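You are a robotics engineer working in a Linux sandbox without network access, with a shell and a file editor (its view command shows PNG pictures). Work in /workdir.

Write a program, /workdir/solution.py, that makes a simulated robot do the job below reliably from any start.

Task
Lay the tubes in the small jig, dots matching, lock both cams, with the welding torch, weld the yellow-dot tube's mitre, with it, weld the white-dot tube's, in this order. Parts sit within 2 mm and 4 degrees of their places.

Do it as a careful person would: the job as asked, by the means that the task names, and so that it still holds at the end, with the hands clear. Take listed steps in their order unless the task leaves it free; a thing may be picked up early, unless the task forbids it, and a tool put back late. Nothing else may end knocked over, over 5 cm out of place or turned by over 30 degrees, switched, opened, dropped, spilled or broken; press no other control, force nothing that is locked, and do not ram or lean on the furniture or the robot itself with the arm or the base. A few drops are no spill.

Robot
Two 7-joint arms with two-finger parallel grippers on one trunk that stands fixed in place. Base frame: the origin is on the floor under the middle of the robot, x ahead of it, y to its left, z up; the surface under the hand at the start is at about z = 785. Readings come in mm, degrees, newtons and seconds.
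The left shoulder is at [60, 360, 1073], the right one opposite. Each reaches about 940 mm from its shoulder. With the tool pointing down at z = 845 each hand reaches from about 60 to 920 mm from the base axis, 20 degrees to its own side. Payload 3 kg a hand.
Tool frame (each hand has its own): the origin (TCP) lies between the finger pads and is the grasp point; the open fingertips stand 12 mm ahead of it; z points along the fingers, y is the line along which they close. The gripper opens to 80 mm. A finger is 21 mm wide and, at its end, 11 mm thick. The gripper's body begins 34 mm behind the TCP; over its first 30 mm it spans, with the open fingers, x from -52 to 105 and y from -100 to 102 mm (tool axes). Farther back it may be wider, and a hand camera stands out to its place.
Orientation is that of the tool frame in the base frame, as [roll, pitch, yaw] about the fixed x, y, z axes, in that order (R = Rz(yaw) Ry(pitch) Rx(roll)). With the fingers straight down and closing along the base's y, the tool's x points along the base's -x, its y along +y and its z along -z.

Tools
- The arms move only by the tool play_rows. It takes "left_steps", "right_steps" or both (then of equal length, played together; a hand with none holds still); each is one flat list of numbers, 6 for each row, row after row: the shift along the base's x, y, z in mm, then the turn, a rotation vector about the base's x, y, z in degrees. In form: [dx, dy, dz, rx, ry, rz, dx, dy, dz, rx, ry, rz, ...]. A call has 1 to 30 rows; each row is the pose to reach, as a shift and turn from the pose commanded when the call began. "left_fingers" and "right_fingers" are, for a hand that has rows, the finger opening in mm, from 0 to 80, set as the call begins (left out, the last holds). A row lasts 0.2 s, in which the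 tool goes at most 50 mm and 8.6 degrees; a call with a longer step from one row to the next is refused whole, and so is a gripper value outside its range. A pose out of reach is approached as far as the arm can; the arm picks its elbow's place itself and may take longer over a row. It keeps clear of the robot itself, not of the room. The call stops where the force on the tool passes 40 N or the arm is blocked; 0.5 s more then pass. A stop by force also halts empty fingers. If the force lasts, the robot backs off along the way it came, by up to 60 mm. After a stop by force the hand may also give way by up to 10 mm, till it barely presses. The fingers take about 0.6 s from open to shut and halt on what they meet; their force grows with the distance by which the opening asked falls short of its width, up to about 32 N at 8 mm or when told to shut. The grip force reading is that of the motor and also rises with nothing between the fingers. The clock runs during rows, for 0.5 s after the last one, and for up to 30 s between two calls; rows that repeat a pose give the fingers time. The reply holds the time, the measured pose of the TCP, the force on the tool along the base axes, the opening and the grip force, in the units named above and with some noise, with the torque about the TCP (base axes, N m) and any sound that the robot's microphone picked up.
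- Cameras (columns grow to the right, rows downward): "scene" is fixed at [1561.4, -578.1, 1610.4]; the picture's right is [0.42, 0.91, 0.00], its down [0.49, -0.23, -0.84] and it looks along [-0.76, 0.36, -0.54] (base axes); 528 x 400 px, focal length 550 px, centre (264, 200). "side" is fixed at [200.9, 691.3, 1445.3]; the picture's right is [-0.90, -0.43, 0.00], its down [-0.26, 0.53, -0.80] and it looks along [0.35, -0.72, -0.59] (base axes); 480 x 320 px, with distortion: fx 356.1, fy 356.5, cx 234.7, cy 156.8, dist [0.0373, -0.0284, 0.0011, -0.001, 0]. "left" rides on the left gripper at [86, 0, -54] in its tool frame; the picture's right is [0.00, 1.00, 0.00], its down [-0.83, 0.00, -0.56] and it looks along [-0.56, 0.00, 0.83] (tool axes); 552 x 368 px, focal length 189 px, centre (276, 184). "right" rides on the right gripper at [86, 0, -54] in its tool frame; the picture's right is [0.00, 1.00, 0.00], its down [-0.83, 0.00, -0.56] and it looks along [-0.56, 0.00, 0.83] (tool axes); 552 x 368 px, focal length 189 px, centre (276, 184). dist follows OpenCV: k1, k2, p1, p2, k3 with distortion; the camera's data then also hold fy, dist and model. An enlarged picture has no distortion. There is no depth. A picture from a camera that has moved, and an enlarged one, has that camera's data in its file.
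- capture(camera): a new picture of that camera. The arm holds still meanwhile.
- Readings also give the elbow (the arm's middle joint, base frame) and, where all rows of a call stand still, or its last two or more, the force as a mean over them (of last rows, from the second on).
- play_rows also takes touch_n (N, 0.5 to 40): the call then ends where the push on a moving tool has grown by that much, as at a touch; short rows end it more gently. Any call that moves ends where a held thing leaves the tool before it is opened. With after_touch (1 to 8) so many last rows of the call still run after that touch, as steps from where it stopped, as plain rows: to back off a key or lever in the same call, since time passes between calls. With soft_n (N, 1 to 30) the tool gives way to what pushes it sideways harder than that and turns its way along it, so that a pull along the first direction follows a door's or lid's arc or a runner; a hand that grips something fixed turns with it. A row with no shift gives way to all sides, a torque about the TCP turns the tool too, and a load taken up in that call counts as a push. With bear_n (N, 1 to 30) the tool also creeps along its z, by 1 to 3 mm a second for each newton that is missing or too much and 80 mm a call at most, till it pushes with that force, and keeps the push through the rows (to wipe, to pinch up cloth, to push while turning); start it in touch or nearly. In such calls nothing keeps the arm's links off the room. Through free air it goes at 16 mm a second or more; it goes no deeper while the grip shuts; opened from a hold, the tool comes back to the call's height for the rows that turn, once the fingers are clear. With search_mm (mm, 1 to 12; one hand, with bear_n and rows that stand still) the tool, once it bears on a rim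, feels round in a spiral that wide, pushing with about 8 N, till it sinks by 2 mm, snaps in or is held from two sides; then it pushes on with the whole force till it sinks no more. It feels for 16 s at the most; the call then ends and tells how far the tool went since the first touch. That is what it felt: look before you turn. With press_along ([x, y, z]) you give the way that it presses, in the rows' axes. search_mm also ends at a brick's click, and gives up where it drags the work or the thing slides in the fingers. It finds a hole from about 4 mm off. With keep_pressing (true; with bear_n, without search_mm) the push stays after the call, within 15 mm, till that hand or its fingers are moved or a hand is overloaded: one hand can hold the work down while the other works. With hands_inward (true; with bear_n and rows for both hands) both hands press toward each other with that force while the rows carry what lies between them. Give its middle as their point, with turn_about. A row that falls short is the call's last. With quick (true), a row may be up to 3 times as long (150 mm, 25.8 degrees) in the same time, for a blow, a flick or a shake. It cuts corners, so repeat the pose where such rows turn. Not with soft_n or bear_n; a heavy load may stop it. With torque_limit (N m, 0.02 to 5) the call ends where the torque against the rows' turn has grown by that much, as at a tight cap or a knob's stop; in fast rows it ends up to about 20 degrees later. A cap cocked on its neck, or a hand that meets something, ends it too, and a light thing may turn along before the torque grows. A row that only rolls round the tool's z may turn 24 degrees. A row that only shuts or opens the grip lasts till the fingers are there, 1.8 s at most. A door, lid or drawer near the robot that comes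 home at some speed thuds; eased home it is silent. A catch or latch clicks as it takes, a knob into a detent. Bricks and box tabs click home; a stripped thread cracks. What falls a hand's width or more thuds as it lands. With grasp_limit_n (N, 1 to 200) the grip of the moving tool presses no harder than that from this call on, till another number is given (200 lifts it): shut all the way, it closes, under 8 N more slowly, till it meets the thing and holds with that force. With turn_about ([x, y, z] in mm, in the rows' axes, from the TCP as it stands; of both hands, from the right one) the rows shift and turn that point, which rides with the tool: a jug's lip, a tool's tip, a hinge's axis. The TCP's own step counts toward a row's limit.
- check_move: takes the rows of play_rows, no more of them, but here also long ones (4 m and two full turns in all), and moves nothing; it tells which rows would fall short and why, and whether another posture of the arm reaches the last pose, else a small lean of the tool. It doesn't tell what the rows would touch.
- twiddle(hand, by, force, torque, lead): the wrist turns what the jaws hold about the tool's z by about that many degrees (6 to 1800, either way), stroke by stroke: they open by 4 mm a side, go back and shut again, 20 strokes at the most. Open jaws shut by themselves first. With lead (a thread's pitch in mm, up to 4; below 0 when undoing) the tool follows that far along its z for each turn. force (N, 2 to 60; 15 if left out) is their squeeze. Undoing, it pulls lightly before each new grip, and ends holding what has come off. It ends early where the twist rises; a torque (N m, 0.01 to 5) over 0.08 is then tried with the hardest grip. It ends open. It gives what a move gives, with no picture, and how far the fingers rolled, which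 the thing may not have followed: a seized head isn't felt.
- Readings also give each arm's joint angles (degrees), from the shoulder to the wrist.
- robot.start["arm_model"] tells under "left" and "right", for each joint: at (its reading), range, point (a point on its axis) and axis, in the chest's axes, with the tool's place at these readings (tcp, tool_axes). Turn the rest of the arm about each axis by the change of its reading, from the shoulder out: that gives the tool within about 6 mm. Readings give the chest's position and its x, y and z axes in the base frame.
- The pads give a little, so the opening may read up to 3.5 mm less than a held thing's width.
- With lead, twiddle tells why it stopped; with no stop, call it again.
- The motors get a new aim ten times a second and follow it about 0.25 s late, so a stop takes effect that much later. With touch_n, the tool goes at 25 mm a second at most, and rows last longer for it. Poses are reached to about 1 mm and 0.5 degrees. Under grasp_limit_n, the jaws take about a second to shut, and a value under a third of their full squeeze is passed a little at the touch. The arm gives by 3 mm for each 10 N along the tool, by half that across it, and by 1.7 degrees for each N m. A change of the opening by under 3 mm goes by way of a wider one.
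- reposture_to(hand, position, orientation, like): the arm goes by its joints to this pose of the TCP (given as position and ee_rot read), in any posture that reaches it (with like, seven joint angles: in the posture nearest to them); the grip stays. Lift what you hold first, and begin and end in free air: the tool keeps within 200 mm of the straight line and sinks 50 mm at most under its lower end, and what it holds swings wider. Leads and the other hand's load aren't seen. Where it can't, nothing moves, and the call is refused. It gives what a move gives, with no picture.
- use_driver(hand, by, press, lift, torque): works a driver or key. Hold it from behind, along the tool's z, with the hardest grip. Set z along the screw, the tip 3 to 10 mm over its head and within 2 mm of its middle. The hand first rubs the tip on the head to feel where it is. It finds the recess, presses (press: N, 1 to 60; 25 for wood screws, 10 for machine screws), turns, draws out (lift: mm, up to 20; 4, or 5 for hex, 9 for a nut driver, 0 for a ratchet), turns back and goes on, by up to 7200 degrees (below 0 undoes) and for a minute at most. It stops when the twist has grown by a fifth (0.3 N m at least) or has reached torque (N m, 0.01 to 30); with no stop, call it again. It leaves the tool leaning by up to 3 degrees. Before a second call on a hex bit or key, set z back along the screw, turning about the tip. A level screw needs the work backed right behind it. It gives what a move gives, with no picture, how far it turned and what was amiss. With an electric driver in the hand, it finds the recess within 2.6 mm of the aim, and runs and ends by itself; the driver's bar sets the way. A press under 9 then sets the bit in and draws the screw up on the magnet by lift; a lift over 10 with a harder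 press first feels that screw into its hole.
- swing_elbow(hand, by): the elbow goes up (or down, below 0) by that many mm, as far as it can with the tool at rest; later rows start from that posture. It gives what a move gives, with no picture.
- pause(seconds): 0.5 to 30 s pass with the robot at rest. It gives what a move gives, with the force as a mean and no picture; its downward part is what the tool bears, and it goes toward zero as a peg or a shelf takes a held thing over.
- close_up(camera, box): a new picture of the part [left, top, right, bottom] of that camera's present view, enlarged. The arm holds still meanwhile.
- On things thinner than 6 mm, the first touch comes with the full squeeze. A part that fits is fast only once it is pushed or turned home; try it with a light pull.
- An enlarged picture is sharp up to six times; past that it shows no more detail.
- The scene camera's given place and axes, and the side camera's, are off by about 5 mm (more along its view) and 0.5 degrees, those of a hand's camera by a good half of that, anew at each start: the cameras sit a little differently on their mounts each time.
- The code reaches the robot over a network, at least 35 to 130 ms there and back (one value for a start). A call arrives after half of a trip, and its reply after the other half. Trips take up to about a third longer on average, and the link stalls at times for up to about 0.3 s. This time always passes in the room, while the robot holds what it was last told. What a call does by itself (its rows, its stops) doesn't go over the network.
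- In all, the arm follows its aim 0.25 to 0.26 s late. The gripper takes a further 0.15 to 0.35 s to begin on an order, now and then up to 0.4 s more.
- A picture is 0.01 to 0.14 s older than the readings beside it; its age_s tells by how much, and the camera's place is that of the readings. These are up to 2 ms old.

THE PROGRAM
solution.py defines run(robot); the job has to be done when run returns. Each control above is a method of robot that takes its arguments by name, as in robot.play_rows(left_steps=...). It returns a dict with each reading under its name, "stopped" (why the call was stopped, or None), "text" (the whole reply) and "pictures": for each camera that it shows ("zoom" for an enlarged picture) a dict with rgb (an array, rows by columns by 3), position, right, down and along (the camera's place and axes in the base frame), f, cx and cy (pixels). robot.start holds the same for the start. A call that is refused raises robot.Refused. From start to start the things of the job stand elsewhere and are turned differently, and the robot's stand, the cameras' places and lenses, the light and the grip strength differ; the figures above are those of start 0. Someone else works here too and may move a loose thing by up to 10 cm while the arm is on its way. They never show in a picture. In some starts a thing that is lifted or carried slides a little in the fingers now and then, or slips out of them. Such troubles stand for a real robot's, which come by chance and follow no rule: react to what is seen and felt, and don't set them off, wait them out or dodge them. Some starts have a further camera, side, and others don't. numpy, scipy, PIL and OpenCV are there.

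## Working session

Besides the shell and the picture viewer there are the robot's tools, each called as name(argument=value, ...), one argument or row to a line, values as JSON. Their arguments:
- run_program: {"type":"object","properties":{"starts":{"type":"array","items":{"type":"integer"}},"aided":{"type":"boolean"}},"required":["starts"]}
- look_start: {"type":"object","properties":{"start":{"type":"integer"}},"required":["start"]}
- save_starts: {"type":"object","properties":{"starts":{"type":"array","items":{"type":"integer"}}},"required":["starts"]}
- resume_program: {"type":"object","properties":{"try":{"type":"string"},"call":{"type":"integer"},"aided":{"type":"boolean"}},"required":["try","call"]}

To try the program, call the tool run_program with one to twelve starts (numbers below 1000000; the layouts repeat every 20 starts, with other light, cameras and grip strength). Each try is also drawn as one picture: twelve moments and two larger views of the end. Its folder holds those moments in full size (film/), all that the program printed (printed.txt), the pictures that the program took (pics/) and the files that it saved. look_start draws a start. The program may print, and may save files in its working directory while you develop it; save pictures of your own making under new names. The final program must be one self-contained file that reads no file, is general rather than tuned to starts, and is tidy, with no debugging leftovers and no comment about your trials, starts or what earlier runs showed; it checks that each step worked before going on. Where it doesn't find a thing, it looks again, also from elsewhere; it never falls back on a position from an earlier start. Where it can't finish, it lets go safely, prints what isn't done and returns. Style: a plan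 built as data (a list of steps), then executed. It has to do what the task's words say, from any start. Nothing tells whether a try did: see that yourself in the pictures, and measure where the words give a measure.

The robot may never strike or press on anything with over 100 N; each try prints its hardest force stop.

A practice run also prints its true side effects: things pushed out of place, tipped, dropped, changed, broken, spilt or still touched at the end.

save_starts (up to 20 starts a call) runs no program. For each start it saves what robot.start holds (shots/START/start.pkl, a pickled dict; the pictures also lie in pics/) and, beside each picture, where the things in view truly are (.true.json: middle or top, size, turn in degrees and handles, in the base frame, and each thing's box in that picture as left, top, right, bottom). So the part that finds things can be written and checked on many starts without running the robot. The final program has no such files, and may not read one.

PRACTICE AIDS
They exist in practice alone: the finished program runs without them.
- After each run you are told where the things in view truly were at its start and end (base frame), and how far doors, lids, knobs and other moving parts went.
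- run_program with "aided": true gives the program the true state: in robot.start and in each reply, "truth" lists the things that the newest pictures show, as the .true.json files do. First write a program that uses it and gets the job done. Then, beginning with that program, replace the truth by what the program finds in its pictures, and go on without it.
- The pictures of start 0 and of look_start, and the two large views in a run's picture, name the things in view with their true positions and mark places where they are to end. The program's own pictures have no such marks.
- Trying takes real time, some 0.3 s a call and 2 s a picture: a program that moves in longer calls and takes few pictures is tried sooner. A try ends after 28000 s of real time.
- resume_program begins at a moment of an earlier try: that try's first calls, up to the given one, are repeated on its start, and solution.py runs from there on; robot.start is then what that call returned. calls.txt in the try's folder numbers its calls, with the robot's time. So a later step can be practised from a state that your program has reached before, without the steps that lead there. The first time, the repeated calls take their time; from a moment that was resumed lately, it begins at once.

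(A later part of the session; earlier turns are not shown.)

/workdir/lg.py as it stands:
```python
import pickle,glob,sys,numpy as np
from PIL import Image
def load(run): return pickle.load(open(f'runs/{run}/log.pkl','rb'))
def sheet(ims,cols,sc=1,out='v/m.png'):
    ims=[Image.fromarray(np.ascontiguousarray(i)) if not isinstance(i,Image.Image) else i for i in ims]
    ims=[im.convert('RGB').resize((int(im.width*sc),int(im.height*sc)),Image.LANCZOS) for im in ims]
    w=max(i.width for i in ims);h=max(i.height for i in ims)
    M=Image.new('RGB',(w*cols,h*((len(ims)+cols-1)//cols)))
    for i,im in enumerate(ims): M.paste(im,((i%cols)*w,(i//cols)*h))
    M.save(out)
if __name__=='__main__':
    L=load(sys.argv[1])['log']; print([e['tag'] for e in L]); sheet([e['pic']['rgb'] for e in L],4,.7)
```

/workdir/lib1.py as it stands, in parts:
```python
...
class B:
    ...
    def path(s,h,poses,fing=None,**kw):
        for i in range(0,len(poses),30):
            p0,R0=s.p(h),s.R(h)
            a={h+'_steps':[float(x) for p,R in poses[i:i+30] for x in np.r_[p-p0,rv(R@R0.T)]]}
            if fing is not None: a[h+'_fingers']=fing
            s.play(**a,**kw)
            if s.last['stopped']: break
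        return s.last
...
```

```bash
cd /workdir; sed -n 1,120p solution.py
```

```text
"""Lay three mitred tubes in the small jig, lock its cams and weld the two mitres.

The left hand lays the tubes, turns the cams and pulls the torch's trigger; the right hand holds the torch.
Everything is found in the pictures of the hand cameras. Lengths are in mm and angles in degrees.
The steps are listed in PLAN, at the end of the file.
"""

from copy import copy
from itertools import product

import cv2
import numpy as np
from scipy.optimize import least_squares
from scipy.spatial.transform import Rotation


# ---------------------------------------------------------------- geometry

def rotation(x=0.0, y=0.0, z=0.0):
    """Matrix of a rotation vector given in degrees."""
    return Rotation.from_rotvec([x, y, z], degrees=True).as_matrix()


def rotation_vector(matrix):
    return Rotation.from_matrix(matrix).as_rotvec(degrees=True)


def norm(vector):
    return float(np.linalg.norm(vector))


def unit(vectors):
    vectors = np.asarray(vectors, float)
    return vectors / np.maximum(np.linalg.norm(vectors, axis=-1, keepdims=True), 1e-9)


def wrap(angle):
    return (angle + 180.0) % 360.0 - 180.0


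def bearing(vector):
    return float(np.degrees(np.arctan2(vector[1], vector[0])))


class Pose:
    """A rigid frame; `pose @ other` chains frames or maps points."""

    def __init__(self, p=(0.0, 0.0, 0.0), R=None):
        self.p = np.array(p, float)
        self.R = np.eye(3) if R is None else R

    def __matmul__(self, other):
        if isinstance(other, Pose):
            return Pose(self.p + self.R @ other.p, self.R @ other.R)
        return np.asarray(other, float) @ self.R.T + self.p

    @property
    def inverse(self):
        return Pose(-self.R.T @ self.p, self.R.T)

    @property
    def yaw(self):
        return bearing(self.R[:, 0])

    def shifted(self, vector):
        return Pose(self.p + vector, self.R)

    def raised(self, dz):
        return self.shifted([0.0, 0.0, dz])

    def at_height(self, z):
        return self.raised(z - self.p[2])

    def gap_to(self, other):
        """Distance in mm and angle in degrees to another pose."""
        return norm(other.p - self.p), norm(rotation_vector(other.R @ self.R.T))


DOWN = np.diag([-1.0, 1.0, -1.0])
CAMERA_PITCH = 34.2
CAMERA_IN_TOOL = Pose([86.0, 0.0, -54.4], rotation(y=-CAMERA_PITCH) @ rotation(z=90))


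# ---------------------------------------------------------------- pictures

class View:
    """A picture with its camera, corrected by `mount`: shift, turn and focal error."""

    def __init__(self, picture, mount, stated=None):
        self.picture = picture
        self.rgb = picture['rgb']
        stated = stated or Pose(picture['position'], np.c_[picture['right'], picture['down'], picture['along']])
        self.pose = stated @ Pose(mount[:3], rotation(*mount[3:6]))
        self.f = picture['f'] * (1.0 + mount[6] / 100.0)
        self.centre = np.array([picture['cx'], picture['cy']])

    def within(self, frame):
        """The same view, with points given in another frame."""
        view = copy(self)
        view.pose = frame.inverse @ self.pose
        return view

    def project(self, points):
        local = (np.asarray(points, float) - self.pose.p) @ self.pose.R
        return local[..., :2] / np.maximum(local[..., 2:], 1e-3) * self.f + self.centre

    def rays(self, pixels):
        flat = (np.asarray(pixels, float) - self.centre) / self.f
        return unit(np.concatenate([flat, np.ones_like(flat[..., :1])], -1) @ self.pose.R.T)

    def sample(self, image, points):
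        """Values of an image of this view at 3-D points; zero outside the picture."""
        pixels = (self.project(points) - 0.5).astype(np.float32)
        grid = pixels.reshape(-1, pixels.shape[-2], 2)
        values = cv2.remap(image, grid, None, cv2.INTER_LINEAR)
        return values.reshape(pixels.shape[:-1] + image.shape[2:])


def plane_grid(centre, half_x, half_y, step):
    """Points of a level patch; rows run along x and columns along y."""
```

```bash
cd /workdir; sed -n 1180,1541p solution.py
```

```text
        for _ in range(3):
            angle = max(seen_angle(), 0.0)
            if angle > 87:
                return
            hand.move(grip(angle).raised(25), exact=True)
            if hand.feel_toward(grip(angle), 8, step=5) < 3:
                hand.set_fingers(0)
                if 14 < hand.gap < 21:
                    hand.follow([grip(a) for a in np.linspace(angle, 91.5, 29)] + [grip(91.5)])
                hand.set_fingers(30)
            hand.move(hand.pose.at_height(CLEAR_Z), speed=25)
        if seen_angle() <= 84:
            raise Setback(f'the {cam.colour} cam did not lock')

    def check_parts(self):
        strays = self.stray_parts()
        if strays:
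            raise Setback(f'the {strays[0].name} is off its place')
        self.park(self.left)

    # ------------------------------------------------------------ handling the torch

    def find_torch(self):
        middle = self.jig @ [-30, -230, 15]
        for yaw, slant in [(20, 8), (80, 15), (-40, 15)]:
            view = self.right.look(middle, 400, yaw, slant, radius=290)
            pose, quality = search_torch([view], middle, 220, 240)
            if quality > 0.42:
                return pose
        return None

    def holds_torch(self):
        return self.torch_in_hand is not None and abs(self.right.gap - 2 * HANDLE_RADIUS + 2.5) < 4

    def pick_torch(self):
        hand = self.right
        self.torch_in_hand = self.screw_in_hand = None
        self.park(self.left)
        pose = self.find_torch()
        if pose is None:
            return
        pose = Pose(pose.p, torch_turn(pose.yaw, 0, 0))
        hand.travel((pose @ TORCH_GRIP).raised(55), fingers=60)
        view = hand.picture()
        pose, _ = fit([Edges(view, 3.0)], HANDLE, pose, (4, 3, 0, 0, 0, 2))
        pose, quality = fit([Edges(view, 1.5)], HANDLE, pose, (2, 1, 0, 0, 0, 0.5))
        if quality < 0.4:
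            return
        hand.move((pose @ TORCH_GRIP).raised(35))
        if hand.feel_toward(pose @ TORCH_GRIP, 10, step=5) < 4:
            hand.set_fingers(0)
            self.torch_in_hand = TORCH_GRIP.inverse
        if self.holds_torch():
            self.torch_home = self.torch_home or pose
            hand.move(*self.lifting_path(pose), speed=22, turn=6)
        if not self.holds_torch():
            hand.set_fingers(60)

    def lifting_path(self, rest):
        """Tool poses that take the torch from where it rests to the plain stance."""
        place, swing = (rest @ TORCH_GRIP).p, wrap(self.jig.yaw + PLAIN_STANCE[0] - rest.yaw)
        return [Pose(place + [0, 0, rise], torch_turn(rest.yaw + share * swing, pitch, roll) @ TORCH_GRIP.R)
                for rise, share, pitch, roll in (SHEDDING_LIFT if self.cable_on_jig else PLAIN_LIFT)]

    def track_torch(self):
        """Follow the torch in the fingers by the screw on its handle; False if it has to be measured anew."""
        pivot = Pose(TWIST_PIVOT)
        view = View(self.right.picture().picture, self.right.mount, pivot.inverse @ CAMERA_IN_TOOL)
        before, seen = self.screw_in_hand, find_screw(view)
        self.screw_in_hand = seen
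        if seen is None:
            return False
        if before is not None:
            eye, ray = view.pose.p, unit(seen - view.pose.p)
            swung = eye - ray * (ray @ eye + np.sqrt(max((ray @ eye) ** 2 - eye @ eye + before @ before, 0)))
            if abs(swung[1] - before[1]) < 1.2 and norm(swung - seen) < 1.3:
                # A twist that carries the screw along the line of sight is told poorly from a slide.
                trust = [1.0, min(3 * abs(ray @ unit(before)), 1.0), 1.0]
                swing = Pose(R=Rotation.from_rotvec(np.cross(unit(before), unit(swung)) * trust).as_matrix())
                self.torch_in_hand, self.screw_in_hand = pivot @ swing @ pivot.inverse @ self.torch_in_hand, swung
                return True
        square = pivot.inverse @ TORCH_GRIP.inverse
        along, _, aside = square @ SCREW
        slide = np.sqrt(max(seen[0] ** 2 + seen[2] ** 2 - aside ** 2, 0)) - along
        twist = bearing([along + slide, aside]) - bearing(seen[[0, 2]])
        self.torch_in_hand = (pivot @ Pose(R=rotation(y=twist)) @ Pose(R=rotation(z=bearing([along, seen[1]])))
                              @ square.shifted([slide, 0, 0]))
        return False

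    def take_torch(self):
        for _ in range(ATTEMPTS):
            if not self.holds_torch():
                self.pick_torch()
        if not self.holds_torch():
            raise Setback('the torch could not be picked up')

    @property
    def twist(self):
        """Degrees by which the torch has turned in the fingers, its nozzle toward the right hand's camera."""
        return bearing([-self.torch_in_hand.R[0, 0], self.torch_in_hand.R[2, 0]])

    @property
    def tip(self):
        return self.right.pose @ self.torch_in_hand @ WIRE_TIP

    def torch_stayed(self, limit):
        """Whether the tip has moved less than `limit` with the torch's turning in the fingers since the last look."""
        before = self.torch_in_hand @ WIRE_TIP
        return self.track_torch() and self.holds_torch() and norm(self.torch_in_hand @ WIRE_TIP - before) < limit

    def tool_for(self, tip, turn):
        """The pose of the tool, turned as given, that puts the wire's tip at a point."""
        return Pose(tip, turn) @ Pose(-(self.torch_in_hand @ WIRE_TIP))

    def put_torch_back(self):
        if not self.holds_torch():
            return
        hand = self.right
        self.park(self.left)
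        hand.move(*self.lifting_path(self.torch_home.raised(25))[::-1], speed=22, turn=6)
        hand.feel_toward((self.torch_home @ TORCH_GRIP).raised(-2), 15)
        hand.set_fingers(60)
        self.torch_in_hand = None
        hand.move(hand.pose.raised(100), speed=25)

    def torch_is_home(self):
        pose, home = self.find_torch(), self.torch_home
        return pose is not None and norm(pose.p - home.p) < 30 and abs(wrap(pose.yaw - home.yaw)) < 20

    def return_torch(self):
        self.put_torch_back()
        if not self.torch_is_home():
            self.take_torch()
            self.put_torch_back()
            if not self.torch_is_home():
                raise Setback('the torch does not lie where it was found')

    def withdraw(self):
        self.park(self.left)
        self.park(self.right)

    def free_left_hand(self):
        """After a setback: leave the torch, or lower and release what the left hand holds."""
        hand = self.left
        if hand.pose.R[2, 2] > -0.4:
            self.back_away()
        elif hand.gap > 10 and hand.reading('grip_force') > 10:
            hand.feel_toward(hand.pose.at_height(TABLE_Z + FINGERTIP), 6, step=5)
            self.let_go(hand.gap + 10)

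    # ------------------------------------------------------------ welding

    def seam_point(self, part, along, height=TIP_HEIGHT):
        """A point over the top of a tube's mitre, `along` mm from the frame's outer corner."""
        inward = along / np.sqrt(2)
        return self.jig @ [np.sign(part.seat.p[0]) * (80 - inward), inward - 12.5, SECTION + height]

    def stance_turn(self, stance):
        heading, pitch, lean = stance
        return torch_turn(self.jig.yaw + heading, pitch, 90, lean) @ TORCH_GRIP.R

    def better_stance(self, part, stance, strain):
        """A stance that relieves the strain of the cable felt in another one, with the whole seam within reach."""
        def faults(other):
            tools = [self.tool_for(self.seam_point(part, along), self.stance_turn(other)) for along in (-5, DIAGONAL)]
            right = min(self.right.spare_reach(tool) for tool in tools)
            left = min(self.left.spare_reach(tool @ self.torch_in_hand @ TRIGGER_SPOT @ FINGER_IN_TOOL.inverse)
                       for tool in tools)
            return np.r_[(other - PLAIN_STANCE) / [10, 12, 10], (strain + TORQUE_SLOPES @ (other - stance)) / 0.008,
                         max(60 - right, 0) / 8, max(25 - left, 0) / 3]

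        return least_squares(faults, stance, bounds=STANCE_LIMITS).x

    def face_torch(self, goal, opening):
        """Bring the left hand level with the torch, then straight toward it until 50 mm short of a pose."""
        hand, far = self.left, goal @ STAND_OFF
        hand.move(Pose(far.p, hand.pose.R), fingers=opening)
        return hand.reposture(far, [100, 80, -105]) and hand.move(goal @ Pose([0, 0, -50]), speed=35)

    def back_away(self):
        """Draw the level left hand straight back from the torch and turn its fingers down."""
        hand = self.left
        hand.move(hand.pose @ STAND_OFF, speed=30)
        hand.straighten(Pose(hand.pose.p, rotation(z=-60) @ DOWN))

    def square_torch(self):
        """Push the torch's tail back after the cable has turned it in the fingers; False if its screw stays hidden."""
        goal = self.right.pose @ TORCH_GRIP.inverse @ Pose([56.0, 0.0, HANDLE_RADIUS + 8], DOWN)
        if self.face_torch(goal, 0):
            self.left.feel_toward(goal, 14, step=4)
        self.back_away()
        self.torch_in_hand, self.screw_in_hand = TORCH_GRIP.inverse, None
        self.track_torch()
        return self.screw_in_hand is not None

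    def hover(self, part):
        """Hold the torch over a seam in a stance in which it rests in the fingers; False if it doesn't."""
        spot, stance, strain, askew = self.seam_point(part, DIAGONAL / 2, 40), PLAIN_STANCE, 0.0, False
        self.track_torch()
        for tries in range(ATTEMPTS + 3):
            stance = self.better_stance(part, stance, strain)
            if not self.right.move(self.tool_for(spot, self.stance_turn(stance)), speed=25, turn=5):
                return False
            if not self.holds_torch():
                return False
            self.right.raise_elbow()
            if askew and not self.square_torch():
                return False
            self.track_torch()
            strain = np.clip(0.6 * (self.right.mean_torque()[1] - NEUTRAL_TORQUE), -0.05, 0.05)
            steady = self.torch_stayed(0.3 + 0.1 * tries)
            askew = self.screw_in_hand is None or self.twist > 8
            if askew:
                strain += 6 * TORQUE_SLOPES[2]
            elif steady and norm(self.tip - spot) < 6 and (abs(strain) < 0.015 or tries > 1):
                return True
        return False

    def measure_tip(self):
        """Refine how the torch sits in the right hand from two views by the left camera; False if it can't."""
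        hand = self.left
        middle = self.right.pose @ self.torch_in_hand @ (WIRE_TIP - 45 * NOZZLE_AXIS)
        hand.untwist()
        views = [hand.look(middle, 325, hand.azimuth(middle) + yaw, 52, radius=80, above=0).within(self.right.pose)
                 for yaw in (12, -48)]
        if not self.torch_stayed(1.5):
            return False
        measured = sight_nozzle(views, self.torch_in_hand, TORCH_GRIP.p)
        self.torch_in_hand = measured or self.torch_in_hand
        return measured is not None

    def trigger_pose(self, turn=None):
        """Left tool pose with a finger waiting at the trigger; the right fingers centre the handle exactly."""
        torch = self.torch_in_hand.shifted([0, -(self.torch_in_hand @ TORCH_GRIP.p)[1], 0])
        spot = self.right.pose @ torch @ TRIGGER_SPOT
        return Pose(spot.p, spot.R if turn is None else turn) @ FINGER_IN_TOOL.inverse

    def guide_torch(self, shifts, waiting, pushes):
        """Shift both hands together, the left one from its waiting pose and pushing as far as listed."""
        left = [waiting.shifted(shift) @ Pose([0, -push, 0]) for push, shift in zip(pushes, shifts)]
        return self.rig.play({self.right: [self.right.pose.shifted(shift) for shift in shifts], self.left: left})

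    def line_up(self, part, along):
        """Bring the tip to a spot of the seam, arriving in the direction of travel as the joints stick a little."""
        spot = self.seam_point(part, along) - self.jig.R @ TRIGGER_GIVE
        run_up = self.seam_point(part, 6) - self.seam_point(part, 0)
        for tolerance in (0.0, 0.6, 0.7, 0.8, 1.0, 1.2, 1.5):
            if not self.torch_stayed(2.0):
                return False
            miss = spot - self.tip
            if norm(miss * [1, 1, 0.4]) < tolerance:
                return True
            shifts = [*np.linspace(np.zeros(3), miss - run_up, int(min(norm(miss) / 3, 20)) + 3)[1:],
                      *np.linspace(miss - run_up, miss, 7)[1:]]
            if not self.guide_torch(shifts, self.trigger_pose(self.left.pose.R), [0.0] * len(shifts)):
                return False
        return False

    def weld_run(self, part, start, end, step, rests):
        """One pull of the trigger along a stretch of a seam; the stroke is lengthened if the trigger didn't click.

        The finger stays where it lies on the trigger, since moving it across would turn the torch.
        """
        spots = [start] * rests + [*np.linspace(start, end, round((end - start) / step) + 1)[1:]] + [end] * rests
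        shifts = [self.seam_point(part, spot) - self.seam_point(part, start) for spot in spots]
        pushes = [self.trigger_stroke + 2] + [self.trigger_stroke] * (len(spots) - 2) + [-1.0]
        self.guide_torch(shifts, self.left.pose, pushes)
        if 'click' not in self.rig.readings['text']:
            self.trigger_stroke += 0.8

    def weld_runs(self, part, runs):
        """Bring a left finger to the trigger and make the runs as far as the torch stays put; returns how many."""
        near, made = self.tool_for(self.seam_point(part, runs[0][0], 12), self.right.pose.R), 0
        if self.right.move(near, speed=10, touch_n=5):
            waiting = self.trigger_pose() @ Pose([0, 1, 0])
            if self.face_torch(waiting, TRIGGER_OPENING) and self.left.feel_toward(waiting, 5, step=5) < 5:
                while made < len(runs) and self.line_up(part, runs[made][0]):
                    self.weld_run(part, *runs[made])
                    made += 1
                self.left.move(self.left.pose @ Pose([0, 3, 0]))
            self.back_away()
        self.right.move(self.right.pose.raised(30), self.right.pose.shifted([0, -170, 50]), speed=20)
        return made

    def bare_stretches(self, part):
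        """The stretches of a seam that show no bead from either of two sides."""
        spots = np.arange(1.0, DIAGONAL - 1)
        seam = np.array([self.seam_point(part, spot, 0.5) for spot in spots])
        covered = np.zeros(len(spots), bool)
        for yaw, slant in [(-90, 36), (-60, 28)]:
            covered |= bead_shows(self.left.look(seam.mean(0), 220, yaw, slant, radius=30), seam)
            gaps = np.flatnonzero(np.diff(np.r_[True, covered, True])).reshape(-1, 2)
            stretches = [(spots[first] - 0.5, spots[past - 1] - 0.7) for first, past in gaps if past - first > 2]
            if not stretches:
                break
        self.left.move(self.left.pose.shifted([0, 150, 80]))
        return stretches

    def weld(self, part):
        runs, rounds, failures = [FIRST_RUN, FILLING_RUN], 0, 0
        for _ in range(ATTEMPTS + 5):
            self.take_torch()
            made = self.hover(part) and self.measure_tip() and self.weld_runs(part, runs)
            if not made:
                failures += 1
                if failures % 2 == 0 or self.screw_in_hand is None:
                    self.put_torch_back()
                continue
            rounds += 1
            bare = self.bare_stretches(part)
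            runs = [(*stretch, *FULL_PACE) for stretch in bare] or [run for run in runs[made:] if run is FILLING_RUN]
            if not runs:
                return
            if bare and rounds > 2 and sum(end - start for start, end in bare) < 5:
                self.left_over.append(f"close a short gap in the bead on the {part.name}'s mitre")
                return
        raise Setback('no full bead came about')


PLAN = [
    ('find the jig', Job.find_jig),
    ('clear the way to the jig', Job.clear_jig),
    ('measure the jig', Job.measure_jig),
    ('lay the red-dot bar', Job.lay, BAR),
    ('lay the yellow-dot tube', Job.lay, YELLOW),
    ('lay the white-dot tube', Job.lay, WHITE),
    ('put back any part that was knocked', Job.restore_parts),
    ('lock the yellow cam', Job.lock, YELLOW_CAM),
    ('lock the white cam', Job.lock, WHITE_CAM),
    ('check the parts', Job.check_parts),
    ('take the torch', Job.take_torch),
    ("weld the yellow-dot tube's mitre", Job.weld, YELLOW),
    ("weld the white-dot tube's mitre", Job.weld, WHITE),
    ('put the torch back', Job.return_torch),
    ('take the hands clear', Job.withdraw),
]
WIND_DOWN = [
    ('free the left hand', Job.free_left_hand),
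    ('lay the torch down', Job.put_torch_back),
    ('take the hands clear', Job.withdraw),
]


def perform(job, title, action, *arguments):
    """Run one step; False if it failed."""
    try:
        action(job, *arguments)
    except (Setback, job.rig.robot.Refused) as reason:
        print(f'Could not {title}: {reason}.')
        return False
    return True


def run(robot):
    job = Job(robot)
    for number, step in enumerate(PLAN):
        if not perform(job, *step):
            for closing_step in WIND_DOWN:
                perform(job, *closing_step)
            job.left_over += [title for title, *_ in PLAN[number:-1] or [step]]
            break
    print('Not done: ' + '; '.join(job.left_over) + '.' if job.left_over else 'The job is done.')
```

```bash
cd /workdir; cat > b73.py <<'E'
import sys,glob,json,os
import numpy as np, cv2
from PIL import Image
ims=[]
for d in sorted(glob.glob(f'runs/{sys.argv[1]}_start*')):
    out=[]
    for p in sorted(glob.glob(d+'/pics/*_zoom.json')):
        j=json.load(open(p))
        if j['f']>900 and j['position'][2]<1060 :
            out.append((os.path.basename(p)[:3],round(j['f']),np.round(j['position']).astype(int).tolist()))
    print(d,out)
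E
python b73.py 073; grep -n "def sheet" -A16 lg.py
```

```text
runs/073_start320 [('235', 1548, [548, -11, 999]), ('292', 1514, [681, -11, 998])]
runs/073_start321 [('279', 1548, [397, -8, 998]), ('381', 1548, [534, -10, 998])]
runs/073_start322 [('228', 1548, [445, -58, 999]), ('290', 1548, [581, -59, 999])]
runs/073_start324 [('220', 1514, [597, 41, 999]), ('294', 1514, [733, 41, 999])]
runs/073_start325 [('284', 1548, [550, 41, 1002]), ('358', 1514, [682, 41, 999])]
runs/073_start327 [('270', 1548, [497, -7, 999]), ('332', 1514, [632, -8, 999])]
runs/073_start328 [('223', 1514, [498, -9, 998]), ('283', 1514, [634, -9, 999])]
runs/073_start329 [('233', 1548, [597, 43, 1001]), ('316', 1548, [733, 42, 998])]
runs/073_start332 [('259', 1548, [448, -8, 1000]), ('339', 1514, [583, -8, 999])]
runs/073_start334 [('256', 1548, [497, -59, 999]), ('316', 1548, [633, -61, 1000])]
runs/073_start336 [('213', 1514, [497, 90, 999]), ('217', 1658, [446, 52, 1015]), ('275', 1548, [497, 91, 1000]), ('332', 1548, [632, 91, 1000])]
runs/073_start339 [('255', 1548, [547, 90, 1000]), ('308', 1548, [683, 92, 998])]
4:def sheet(ims,cols,sc=1,out='v/m.png'):
5-    ims=[Image.fromarray(np.ascontiguousarray(i)) if not isinstance(i,Image.Image) else i for i in ims]
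6-    ims=[im.convert('RGB').resize((int(im.width*sc),int(im.height*sc)),Image.LANCZOS) for im in ims]
7-    w=max(i.width for i in ims);h=max(i.height for i in ims)
8-    M=Image.new('RGB',(w*cols,h*((len(ims)+cols-1)//cols)))
9-    for i,im in enumerate(ims): M.paste(im,((i%cols)*w,(i//cols)*h))
10-    M.save(out)
11-if __name__=='__main__':
12-    L=load(sys.argv[1])['log']; print([e['tag'] for e in L]); sheet([e['pic']['rgb'] for e in L],4,.7)
```

```bash
cd /workdir; cat > b73.py <<'E'
import sys,glob,json,os
import numpy as np, cv2
from PIL import Image, ImageDraw
from lg import sheet
ims=[]
for d in sorted(glob.glob(f'runs/{sys.argv[1]}_start*')):
    for p in sorted(glob.glob(d+'/pics/*_zoom.json')):
        j=json.load(open(p))
        if j['f']>900 and j['position'][2]<1060 :
            im=Image.open(p[:-5]+'.png').convert('RGB')
            im=im.resize((400,int(400*im.height/im.width)),Image.LANCZOS)
            ImageDraw.Draw(im).text((4,4),d[-3:]+' '+os.path.basename(p)[:3],fill=(255,0,0))
            ims.append(im)
print(len(ims),ims[0].size)
for k in range(0,len(ims),13):
    sheet(ims[k:k+13],5,1,f'v/m{k//13}.png')
E
python b73.py 073
```

```text
26 (400, 266)
```

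View /workdir/v/m0.png

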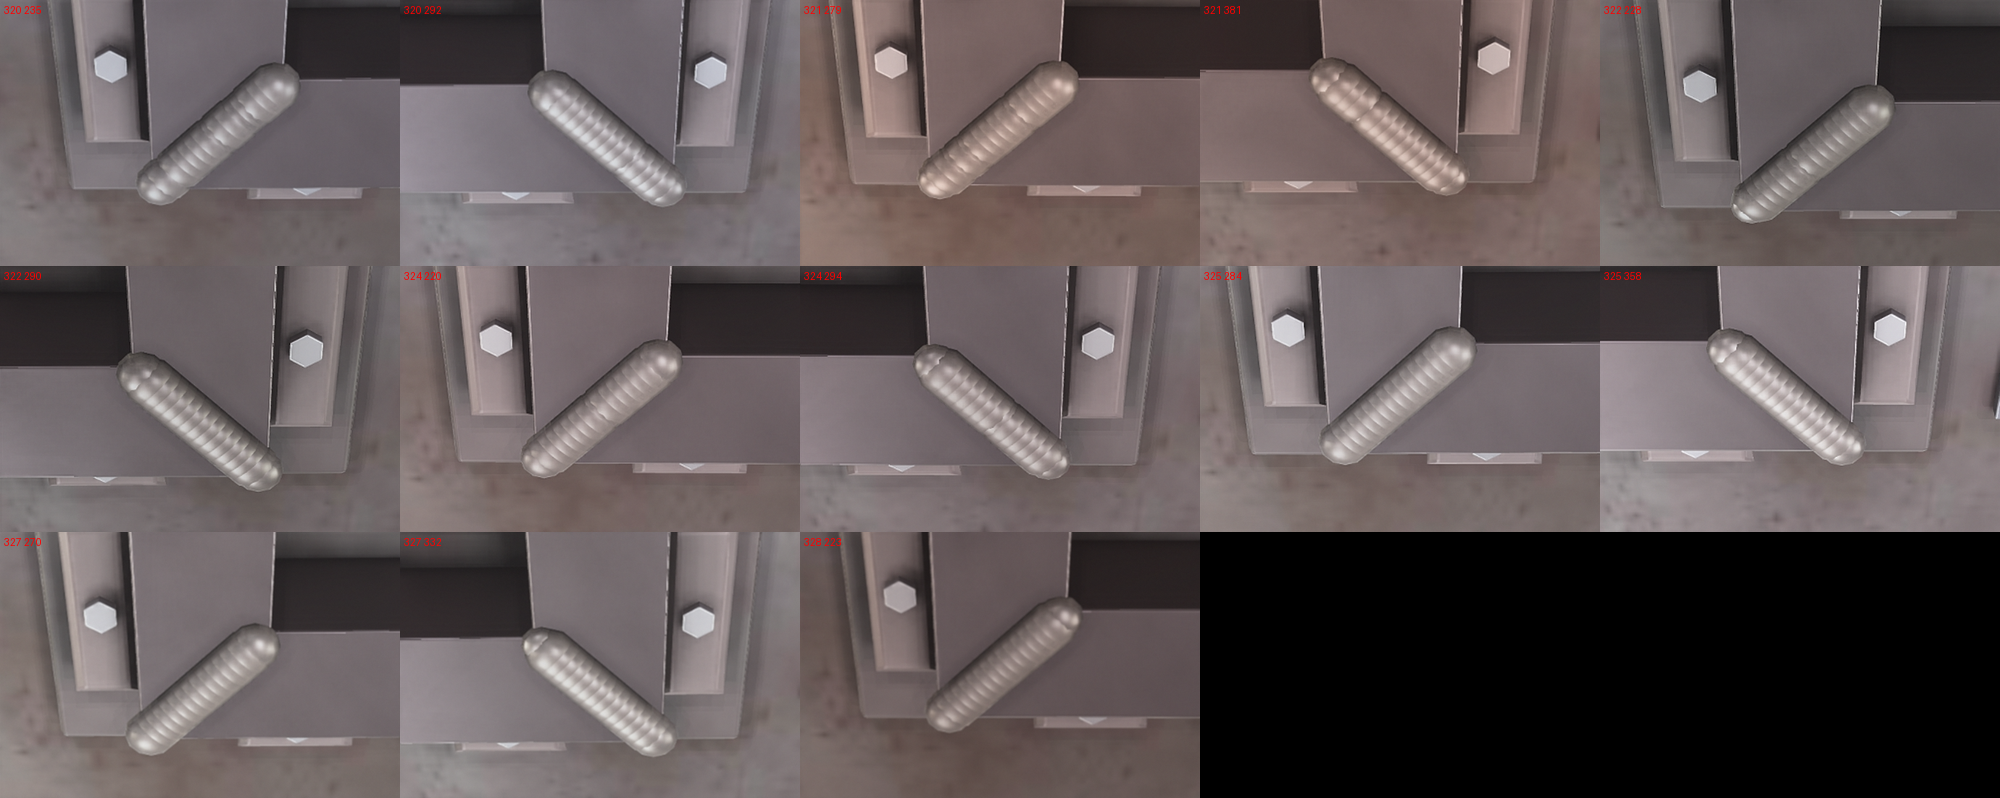

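View /workdir/v/m1.png

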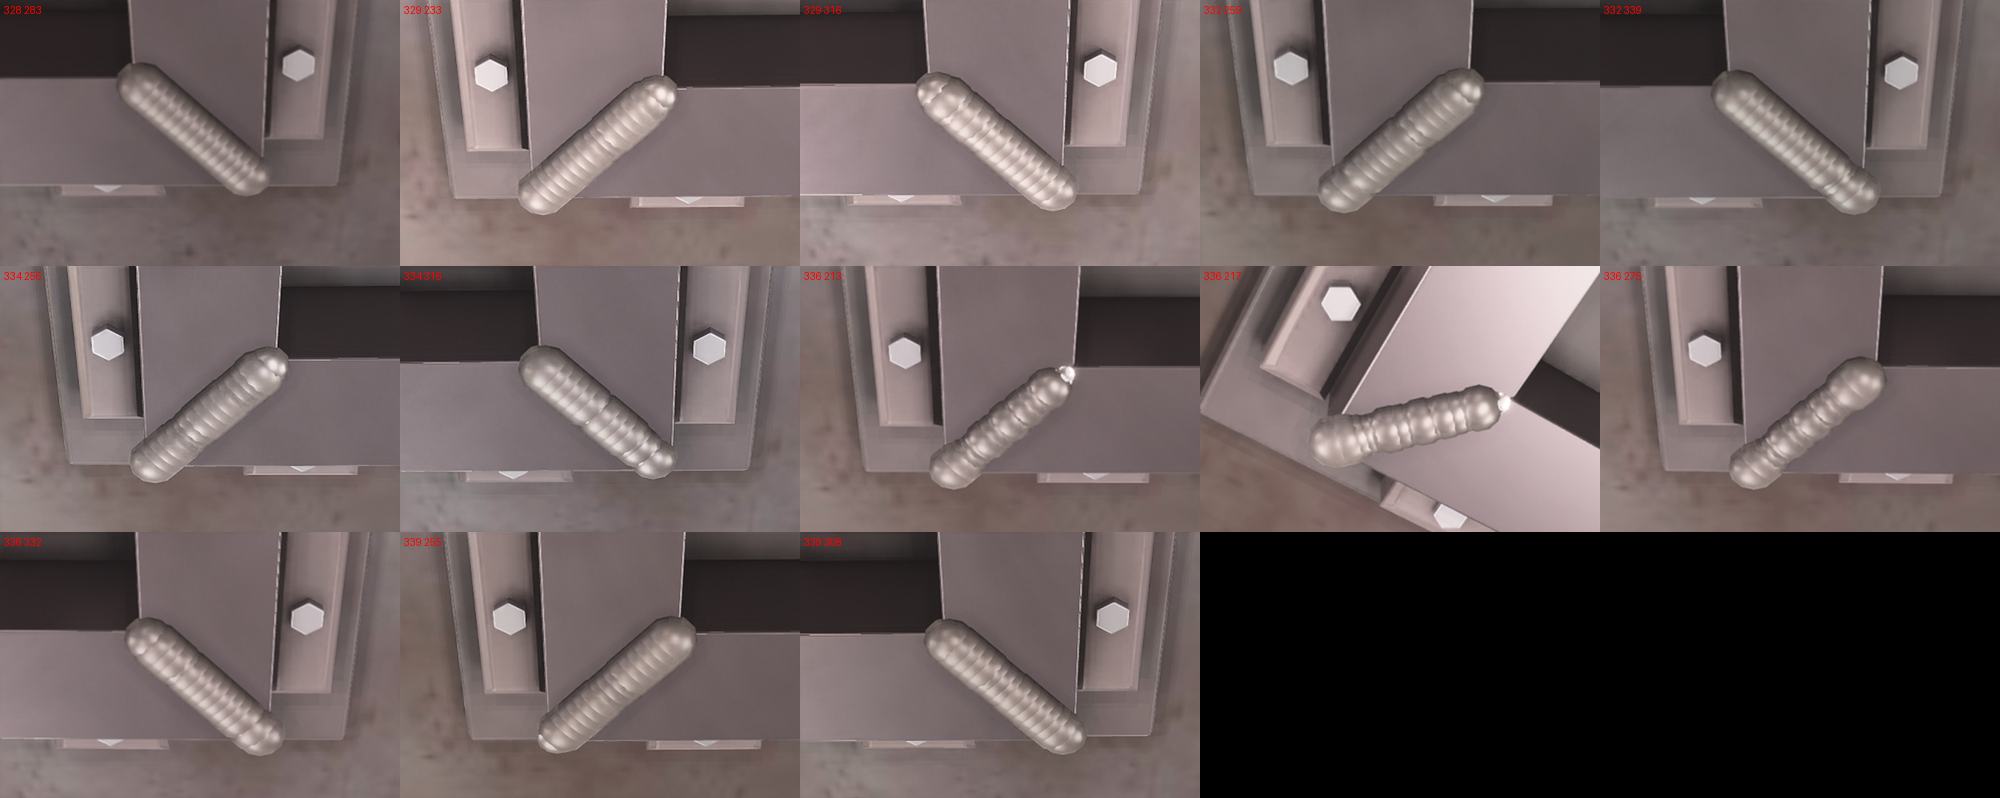

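```bash
cd /workdir; python - <<'E'
from PIL import Image
from lg import sheet
ims=[Image.open(f'runs/073_start{s}/pics/{n}_zoom.png') for s,n in [(336,213),(336,275),(322,228),(339,255)]]
print(ims[0].size)
sheet(ims,2,1.2)
E
for s in 321 325 327 332 339 336; do echo == $s; ls runs/073_start$s; awk '{print $4}' runs/073_start$s/calls.txt | sort | uniq -c | tr '\n' ' '; echo; done
```

```text
(552, 368)
== 321
calls.txt
film
film.png
pics
printed.txt
solution.py
     59 capture      12 close_up     131 pause     143 play_rows       6 reposture_to 
== 325
calls.txt
film
film.png
pics
printed.txt
solution.py
     56 capture      12 close_up      92 pause     164 play_rows       5 reposture_to 
== 327
calls.txt
film
film.png
pics
printed.txt
solution.py
     43 capture      18 close_up      79 pause     156 play_rows       6 reposture_to 
== 332
calls.txt
film
film.png
pics
printed.txt
solution.py
     54 capture      12 close_up      96 pause     143 play_rows       5 reposture_to 
== 339
calls.txt
film
film.png
pics
printed.txt
solution.py
     46 capture      15 close_up      73 pause     141 play_rows       5 reposture_to 
== 336
calls.txt
film
film.png
pics
printed.txt
solution.py
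     49 capture      16 close_up      89 pause     144 play_rows       7 reposture_to 
```

View /workdir/v/m.png

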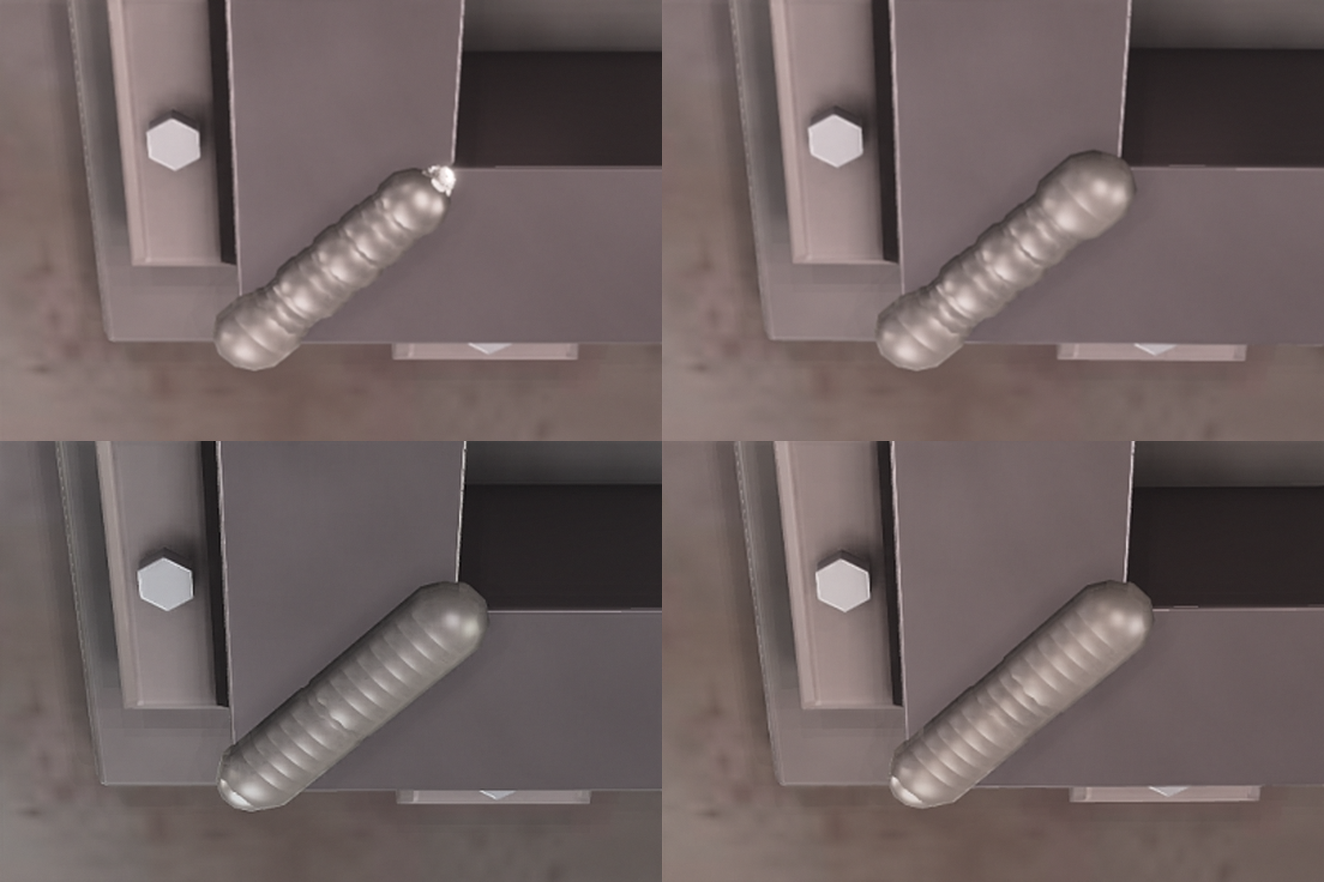

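```bash
cd /workdir; sed -n 588,900p solution.py
```

```text
    return max(found, key=lambda item: item[0], default=(0, None))[1]


# ---------------------------------------------------------------- cams, cable and beads

class Cam:
    """A cam lever; its angle is 0 when open and 90 when locked."""

    def __init__(self, colour, side):
        self.colour, self.side = colour, side

    def knob(self, angle):
        """Pose of the knob's middle in the jig's frame."""
        lever = Pose([67.5 * self.side, 147.5, 34.5], rotation(z=-angle * self.side))
        return lever @ Pose([-45.0 * self.side, 0, 0])


YELLOW_CAM, WHITE_CAM = Cam('yellow', -1), Cam('white', 1)


def cam_angle(view, jig, cam):
    """The lever's angle and how clearly its knob shows there."""
    angles, image = np.arange(-10.0, 105.0), tint(view.rgb, cam.colour)
    spokes = np.array([rotation(z=angle)[0] for angle in range(0, 360, 15)])
    tops = np.array([(jig @ cam.knob(angle)).p + [0, 0, 9.5] for angle in angles])[:, None]
    edges = Edges(view, 1.5)
    rim = edges.strengths(tops + 9 * spokes, np.cross(spokes, [0, 0, 1.0]) + 0 * tops).mean(1)
    paint = view.sample(image, tops + 6 * spokes).mean(1)
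    clearness = rim * paint / max(paint.max(), 1.0)
    return angles[clearness.argmax()], clearness.max()


def cable_across(view, jig):
    """From 0 to 1: how clearly a long dark band of the cable's width lies over the jig's plate."""
    shade = cv2.GaussianBlur(np.log(view.rgb.astype(np.float32).mean(2) + 10), (0, 0), 0.7)
    clearest = 0.0
    for yaw in range(0, 180, 5):
        grid = jig @ Pose([0, 85, 30], rotation(z=yaw)) @ plane_grid([0, 0, 0], 190, 190, 1.5)
        patch = cv2.blur(view.sample(shade, grid), (1, 7))
        rise = np.roll(patch, -1, 1) - np.roll(patch, 1, 1)
        sides = [cv2.dilate(np.roll(sign * rise, -5 * sign, 1), np.ones((1, 3))) for sign in (1, -1)]
        uneven = cv2.dilate(np.abs(np.roll(patch, -2, 0) - np.roll(patch, 2, 0)), np.ones((1, 5)))
        band = cv2.blur(np.clip((np.minimum(*sides) - 2 * uneven) / 0.15, 0, 1), (1, 50))
        local = jig.inverse @ grid
        on_plate = (np.abs(local[..., 0]) < 90) & (np.abs(local[..., 1] - 70) < 100)
        clearest = max(clearest, band[on_plate].max())
    return clearest


def bead_shows(view, seam):
    """For points a millimetre apart along a seam: whether both flanks of a full bead run beside each."""
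    ahead = unit(seam[-1] - seam[0])
    aside = np.outer([-1, 1], np.arange(3.3, 5.6, 0.25))[..., None] * np.cross([0, 0, 1.0], ahead)
    points = seam[:, None, None] + aside
    flanks = Edges(view, 1.5).strengths(points, ahead + 0 * points).max(2)
    return cv2.morphologyEx(flanks, cv2.MORPH_CLOSE, np.ones((3, 1))).min(1) > 0.3


# ---------------------------------------------------------------- the arms

class Setback(Exception):
    """A step could not be done."""


MAX_ROWS = 30
CLEAR_Z = TABLE_Z + 120.0
WRIST = np.array([0.0, 0.0, -207.0])


def viewpoint(target, distance, yaw, slant, above):
    """Tool pose whose camera sees `target` `slant` degrees off the vertical and `above` its own axis."""
    R = rotation(z=yaw) @ rotation(y=CAMERA_PITCH - slant - above) @ DOWN
    sight = rotation(z=yaw) @ rotation(y=-slant) @ [0.0, 0.0, -1.0]
    return Pose(target - distance * sight - R @ CAMERA_IN_TOOL.p, R)


class Rig:
    """The robot and its latest readings."""

    def __init__(self, robot):
        self.robot, self.readings = robot, robot.start
        self.left, self.right = Hand(self, 'left'), Hand(self, 'right')

    def play(self, paths, **options):
        """Run one call along {hand: poses}; False if it was stopped."""
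        for hand, poses in paths.items():
            now = hand.pose
            rows = [np.r_[pose.p - now.p, rotation_vector(pose.R @ now.R.T)] for pose in poses]
            options[hand.side + '_steps'] = np.concatenate(rows).tolist()
        self.readings = self.robot.play_rows(**options)
        return not self.readings['stopped']


class Hand:
    """One arm with its gripper and camera."""

    def __init__(self, rig, side):
        self.rig, self.side, self.sign = rig, side, 1 if side == 'left' else -1
        self.shoulder = np.array(rig.readings['chest position']) + [60.0, 360.0 * self.sign, 0.0]
        self.mount = np.zeros(7)

    def reading(self, name):
        return self.rig.readings[f'{self.side}_{name}']

    @property
    def pose(self):
        turn = Rotation.from_euler('xyz', self.reading('ee_rot'), degrees=True)
        return Pose(self.reading('position'), turn.as_matrix())

    @property
    def gap(self):
        return self.reading('finger_gap')

    def azimuth(self, point):
        return bearing(point - self.shoulder)

    def wrist_roll(self, pose):
        """About what the last joint reads at a pose, within the turn that it can make."""
        return wrap(self.sign * (bearing(pose.R[:, 1]) - 90 - self.azimuth(pose.p)) + 45) - 45

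    def wrist_strain(self, pose):
        """How far, in degrees, the last joint is from the middle of its range at a pose."""
        return abs(self.wrist_roll(pose) + 45)

    def spare_reach(self, pose):
        """How far, in mm, the arm is from being stretched at a pose."""
        wrist = pose @ WRIST - self.shoulder
        along = wrist @ pose.R[:, 2]
        return 719.0 - np.hypot(along, norm(wrist - along * pose.R[:, 2]) - 88.0)

    def route(self, goals, speed, turn):
        """Rows through the goals, easing into each, the way round that the wrist allows."""
        start, rows = self.pose, []
        joint = self.reading('joint angles')[6]
        roll = joint + wrap(self.wrist_roll(start) - joint)
        for goal in goals:
            spin = wrap(bearing(goal.R[:, 1]) - bearing(start.R[:, 1]))
            roll += self.sign * (spin - self.azimuth(goal.p) + self.azimuth(start.p))
            if abs(spin) > 30:
                unwind = 360 * round((self.wrist_roll(goal) - roll) / 360)
                roll, spin = roll + unwind, spin + self.sign * unwind
            tilt = rotation_vector(rotation(z=-spin) @ goal.R @ start.R.T)
            count = int(1.5 * max(norm(goal.p - start.p) / speed, (abs(spin) + norm(tilt)) / turn)) + 1
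            for t in np.arange(1, count + 1) / count:
                s = t * t * (3 - 2 * t)
                rows.append(Pose(start.p + s * (goal.p - start.p),
                                 rotation(z=s * spin) @ rotation(*(s * tilt)) @ start.R))
            start = goal
        return rows

    def follow(self, rows, fingers=None, **options):
        """Play any number of rows; False if they were stopped or the arm fell well short."""
        if fingers is not None:
            options[self.side + '_fingers'] = fingers
        calls = -(-len(rows) // MAX_ROWS)
        size = -(-len(rows) // calls)
        for first in range(0, len(rows), size):
            chunk = rows[first:first + size]
            distance, angle = self.pose.gap_to(chunk[0])
            if distance > 49 or angle > 8.5:
                chunk = (self.route(chunk[:1], 45, 8) + chunk[1:])[:MAX_ROWS]
            if not self.rig.play({self: chunk}, **options) or not self.is_at(chunk[-1], 15, 8):
                return False
        return True

    def is_at(self, pose, distance, angle):
        return all(np.less(self.pose.gap_to(pose), (distance, angle)))

    def move(self, *goals, speed=45.0, turn=8.0, exact=False, **options):
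        """Go through the goals in straight lines; False if the hand didn't get there."""
        arrived = self.follow(self.route(goals, speed, turn) + [goals[-1]], **options)
        for _ in range(2 if exact else 0):
            if arrived and not self.is_at(goals[-1], 0.4, 0.2):
                arrived = self.follow([goals[-1]] * 2, **options)
        return arrived

    def feel_toward(self, goal, force, step=3.0):
        """Go slowly toward a pose till something is touched; returns the distance left."""
        start = self.pose
        count = int(norm(goal.p - start.p) / step) + 1
        self.follow([Pose(start.p + (goal.p - start.p) * (k + 1) / count, goal.R) for k in range(count)],
                    touch_n=force)
        return norm(goal.p - self.pose.p)

    def set_fingers(self, opening):
        self.follow([self.pose] * 4, fingers=opening)

    def travel(self, goal, **options):
        """Take the empty hand to a pose, passing over what stands on the table."""
        start = self.pose
        stops = [pose.at_height(CLEAR_Z) for pose in (start, goal) if pose.p[2] < CLEAR_Z - 5]
        arrived = self.move(*stops, goal, **options)
        if self.rig.readings['stopped']:
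            raise Setback(f'the {self.side} arm met something on its way')
        return arrived

    def reposture(self, goal, wrist):
        """Reach a pose by way of the joints, elbow on top and the last three near `wrist`; False if refused."""
        like = [-self.sign * self.azimuth(goal @ WRIST), 20, 0, 110, *wrist]
        try:
            self.rig.readings = self.rig.robot.reposture_to(
                hand=self.side, position=goal.p.tolist(), like=like,
                orientation=Rotation.from_matrix(goal.R).as_euler('xyz', degrees=True).tolist())
        except self.rig.robot.Refused:
            return False
        return True

    def straighten(self, goal):
        """Reach a pose high up, fingers down, in the arm's plain posture; False if refused."""
        self.move(self.pose.at_height(max(self.pose.p[2], goal.p[2])))
        return self.reposture(goal, [0, 55, self.wrist_roll(goal)])

    def untwist(self):
        """Bring the arm back to its plain posture if the shoulder or the forearm has wound up."""
        _, _, shoulder, _, forearm, _, _ = self.reading('joint angles')
        if abs(shoulder) > 60 or abs(forearm) > 100:
            self.straighten(self.pose.at_height(max(self.pose.p[2], CLEAR_Z + 100)))

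    def raise_elbow(self):
        """Swing the elbow back up if it has sunk to the side."""
        if abs(self.reading('joint angles')[2]) > 55:
            self.rig.readings = self.rig.robot.swing_elbow(hand=self.side, by=150)

    def rest(self):
        self.rig.readings = self.rig.robot.pause(seconds=0.5)

    def mean_torque(self, count=6):
        """The torque on the resting tool, in its own axes."""
        total = np.zeros(3)
        for _ in range(count):
            self.rest()
            total += self.reading('ft_torque')
        return total / count @ self.pose.R

    def picture(self, around=None, radius=0.0):
        """A view from rest: the whole picture, or enlarged to a ball round a point."""
        self.rest()
        if around is None:
            return View(self.rig.robot.capture(camera=self.side)['pictures'][self.side], self.mount)
        ball = (self.pose @ CAMERA_IN_TOOL).inverse @ (around + radius * np.vstack([np.eye(3), -np.eye(3)]))
        pixels = np.clip(ball[:, :2] / np.maximum(ball[:, 2:], 1) * 189.3 + [276, 184], 0, [552, 368])
        if np.ptp(pixels, axis=0).min() < 20:
            return self.picture()
        box = np.r_[pixels.min(0), pixels.max(0)].astype(int).tolist()
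        return View(self.rig.robot.close_up(camera=self.side, box=box)['pictures']['zoom'], self.mount)

    def look(self, target, distance, yaw, slant, radius=None, above=15.0):
        """Go to a viewpoint, drawn in if it is out of reach, and take a picture."""
        goal = viewpoint(target, distance, yaw, slant, above)
        while self.spare_reach(goal) < 20:
            goal = goal.shifted(10 * unit(self.shoulder - goal.p))
        self.travel(goal)
        return self.picture(target, radius) if radius else self.picture()


# ---------------------------------------------------------------- the job

ATTEMPTS = 5
HANDLINGS = 30
PART_OPENING = 35.0
CARRY_HEIGHT = 52.0
FINGERTIP = 12.0
# The part of the table beside the jig where the parts lie, in the jig's frame.
FREE_X, FREE_Y = (-175.0, 115.0), (215.0, 620.0)
TORCH_GRIP = Pose([13.0, 0.0, 1.5], rotation(z=180))
TWIST_PIVOT = np.array([-10.5, 0.0, -1.5])
# Stages of lifting the torch: its rise, its share of the swing toward the jig, its pitch and its roll.
# Rolling it early sheds a cable that loops over its neck, but turns it more in the fingers.
PLAIN_LIFT = [(50, 0, 4, 0), (130, 0, 8, 0), (200, 0, 14, 40), (250, 0.2, 22, 80), (330, 1, 44, 90)]
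SHEDDING_LIFT = [(35, 0, 0, 0), (170, 0, 0, 70), (240, 0.3, 14, 90), (330, 1, 44, 90)]
# A stance is the heading, pitch and lean of the hand that holds the torch.
PLAIN_STANCE = np.array([12.0, 44.0, 2.0])
STANCE_LIMITS = ([-14, 40, -7], [17, 74, 14])
# The cable's torque about the fingers' closing line: where the torch doesn't creep, and per degree of stance.
NEUTRAL_TORQUE = -0.045
TORQUE_SLOPES = np.array([-0.0065, -0.0035, 0.011])
TRIGGER_OPENING = 70.0
# Where a left finger waits in the torch's frame: 3 mm off the trigger, as a light touch strikes the arc.
TRIGGER_SPOT = Pose([-14.0, 29.0, 2.0], rotation(z=-10) @ DOWN)
FINGER_IN_TOOL = Pose([-8.0, 32.0, 0.0])
# The finger's push along its tool's -y, and how far the wire's tip gives way to it in the jig's frame.
TRIGGER_STROKE = 9.0
TRIGGER_GIVE = np.array([-1.4, 0.0, 0.5])
STAND_OFF = Pose([0.0, 0.0, -260.0])
TIP_HEIGHT = 1.5
# A run is a start and an end along a seam, the step per row, and the rows for which the arc rests at either end.
# The arc must not burn between calls, so the rows of one call set the pace of a full run. A quick second run fills
# in where the arm hurried; heat adds up, and any more would burn through.
FULL_PACE = ((DIAGONAL - 2.0) / (MAX_ROWS - 2), 1)
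FIRST_RUN = (1.0, DIAGONAL - 1.0, *FULL_PACE)
FILLING_RUN = (1.5, DIAGONAL - 1.5, 3.0, 0)


def torch_turn(heading, pitch, roll, lean=0.0):
    """Orientation of the torch: tail to `heading`, raised by `pitch`, trigger rolled under, tail leant right."""
    return rotation(z=heading) @ rotation(y=-pitch) @ rotation(x=180 + roll) @ rotation(y=lean)


class Job:
    def __init__(self, robot):
        self.rig = Rig(robot)
        self.left, self.right = self.rig.left, self.rig.right
        self.jig = None
        self.cable_on_jig = False
        self.places = {}
        self.seated = set()
        self.last_touched = []
        self.handlings_left = HANDLINGS
        self.torch_home = None
        self.torch_in_hand = None
        self.screw_in_hand = None
        self.trigger_stroke = TRIGGER_STROKE
        self.left_over = []
```

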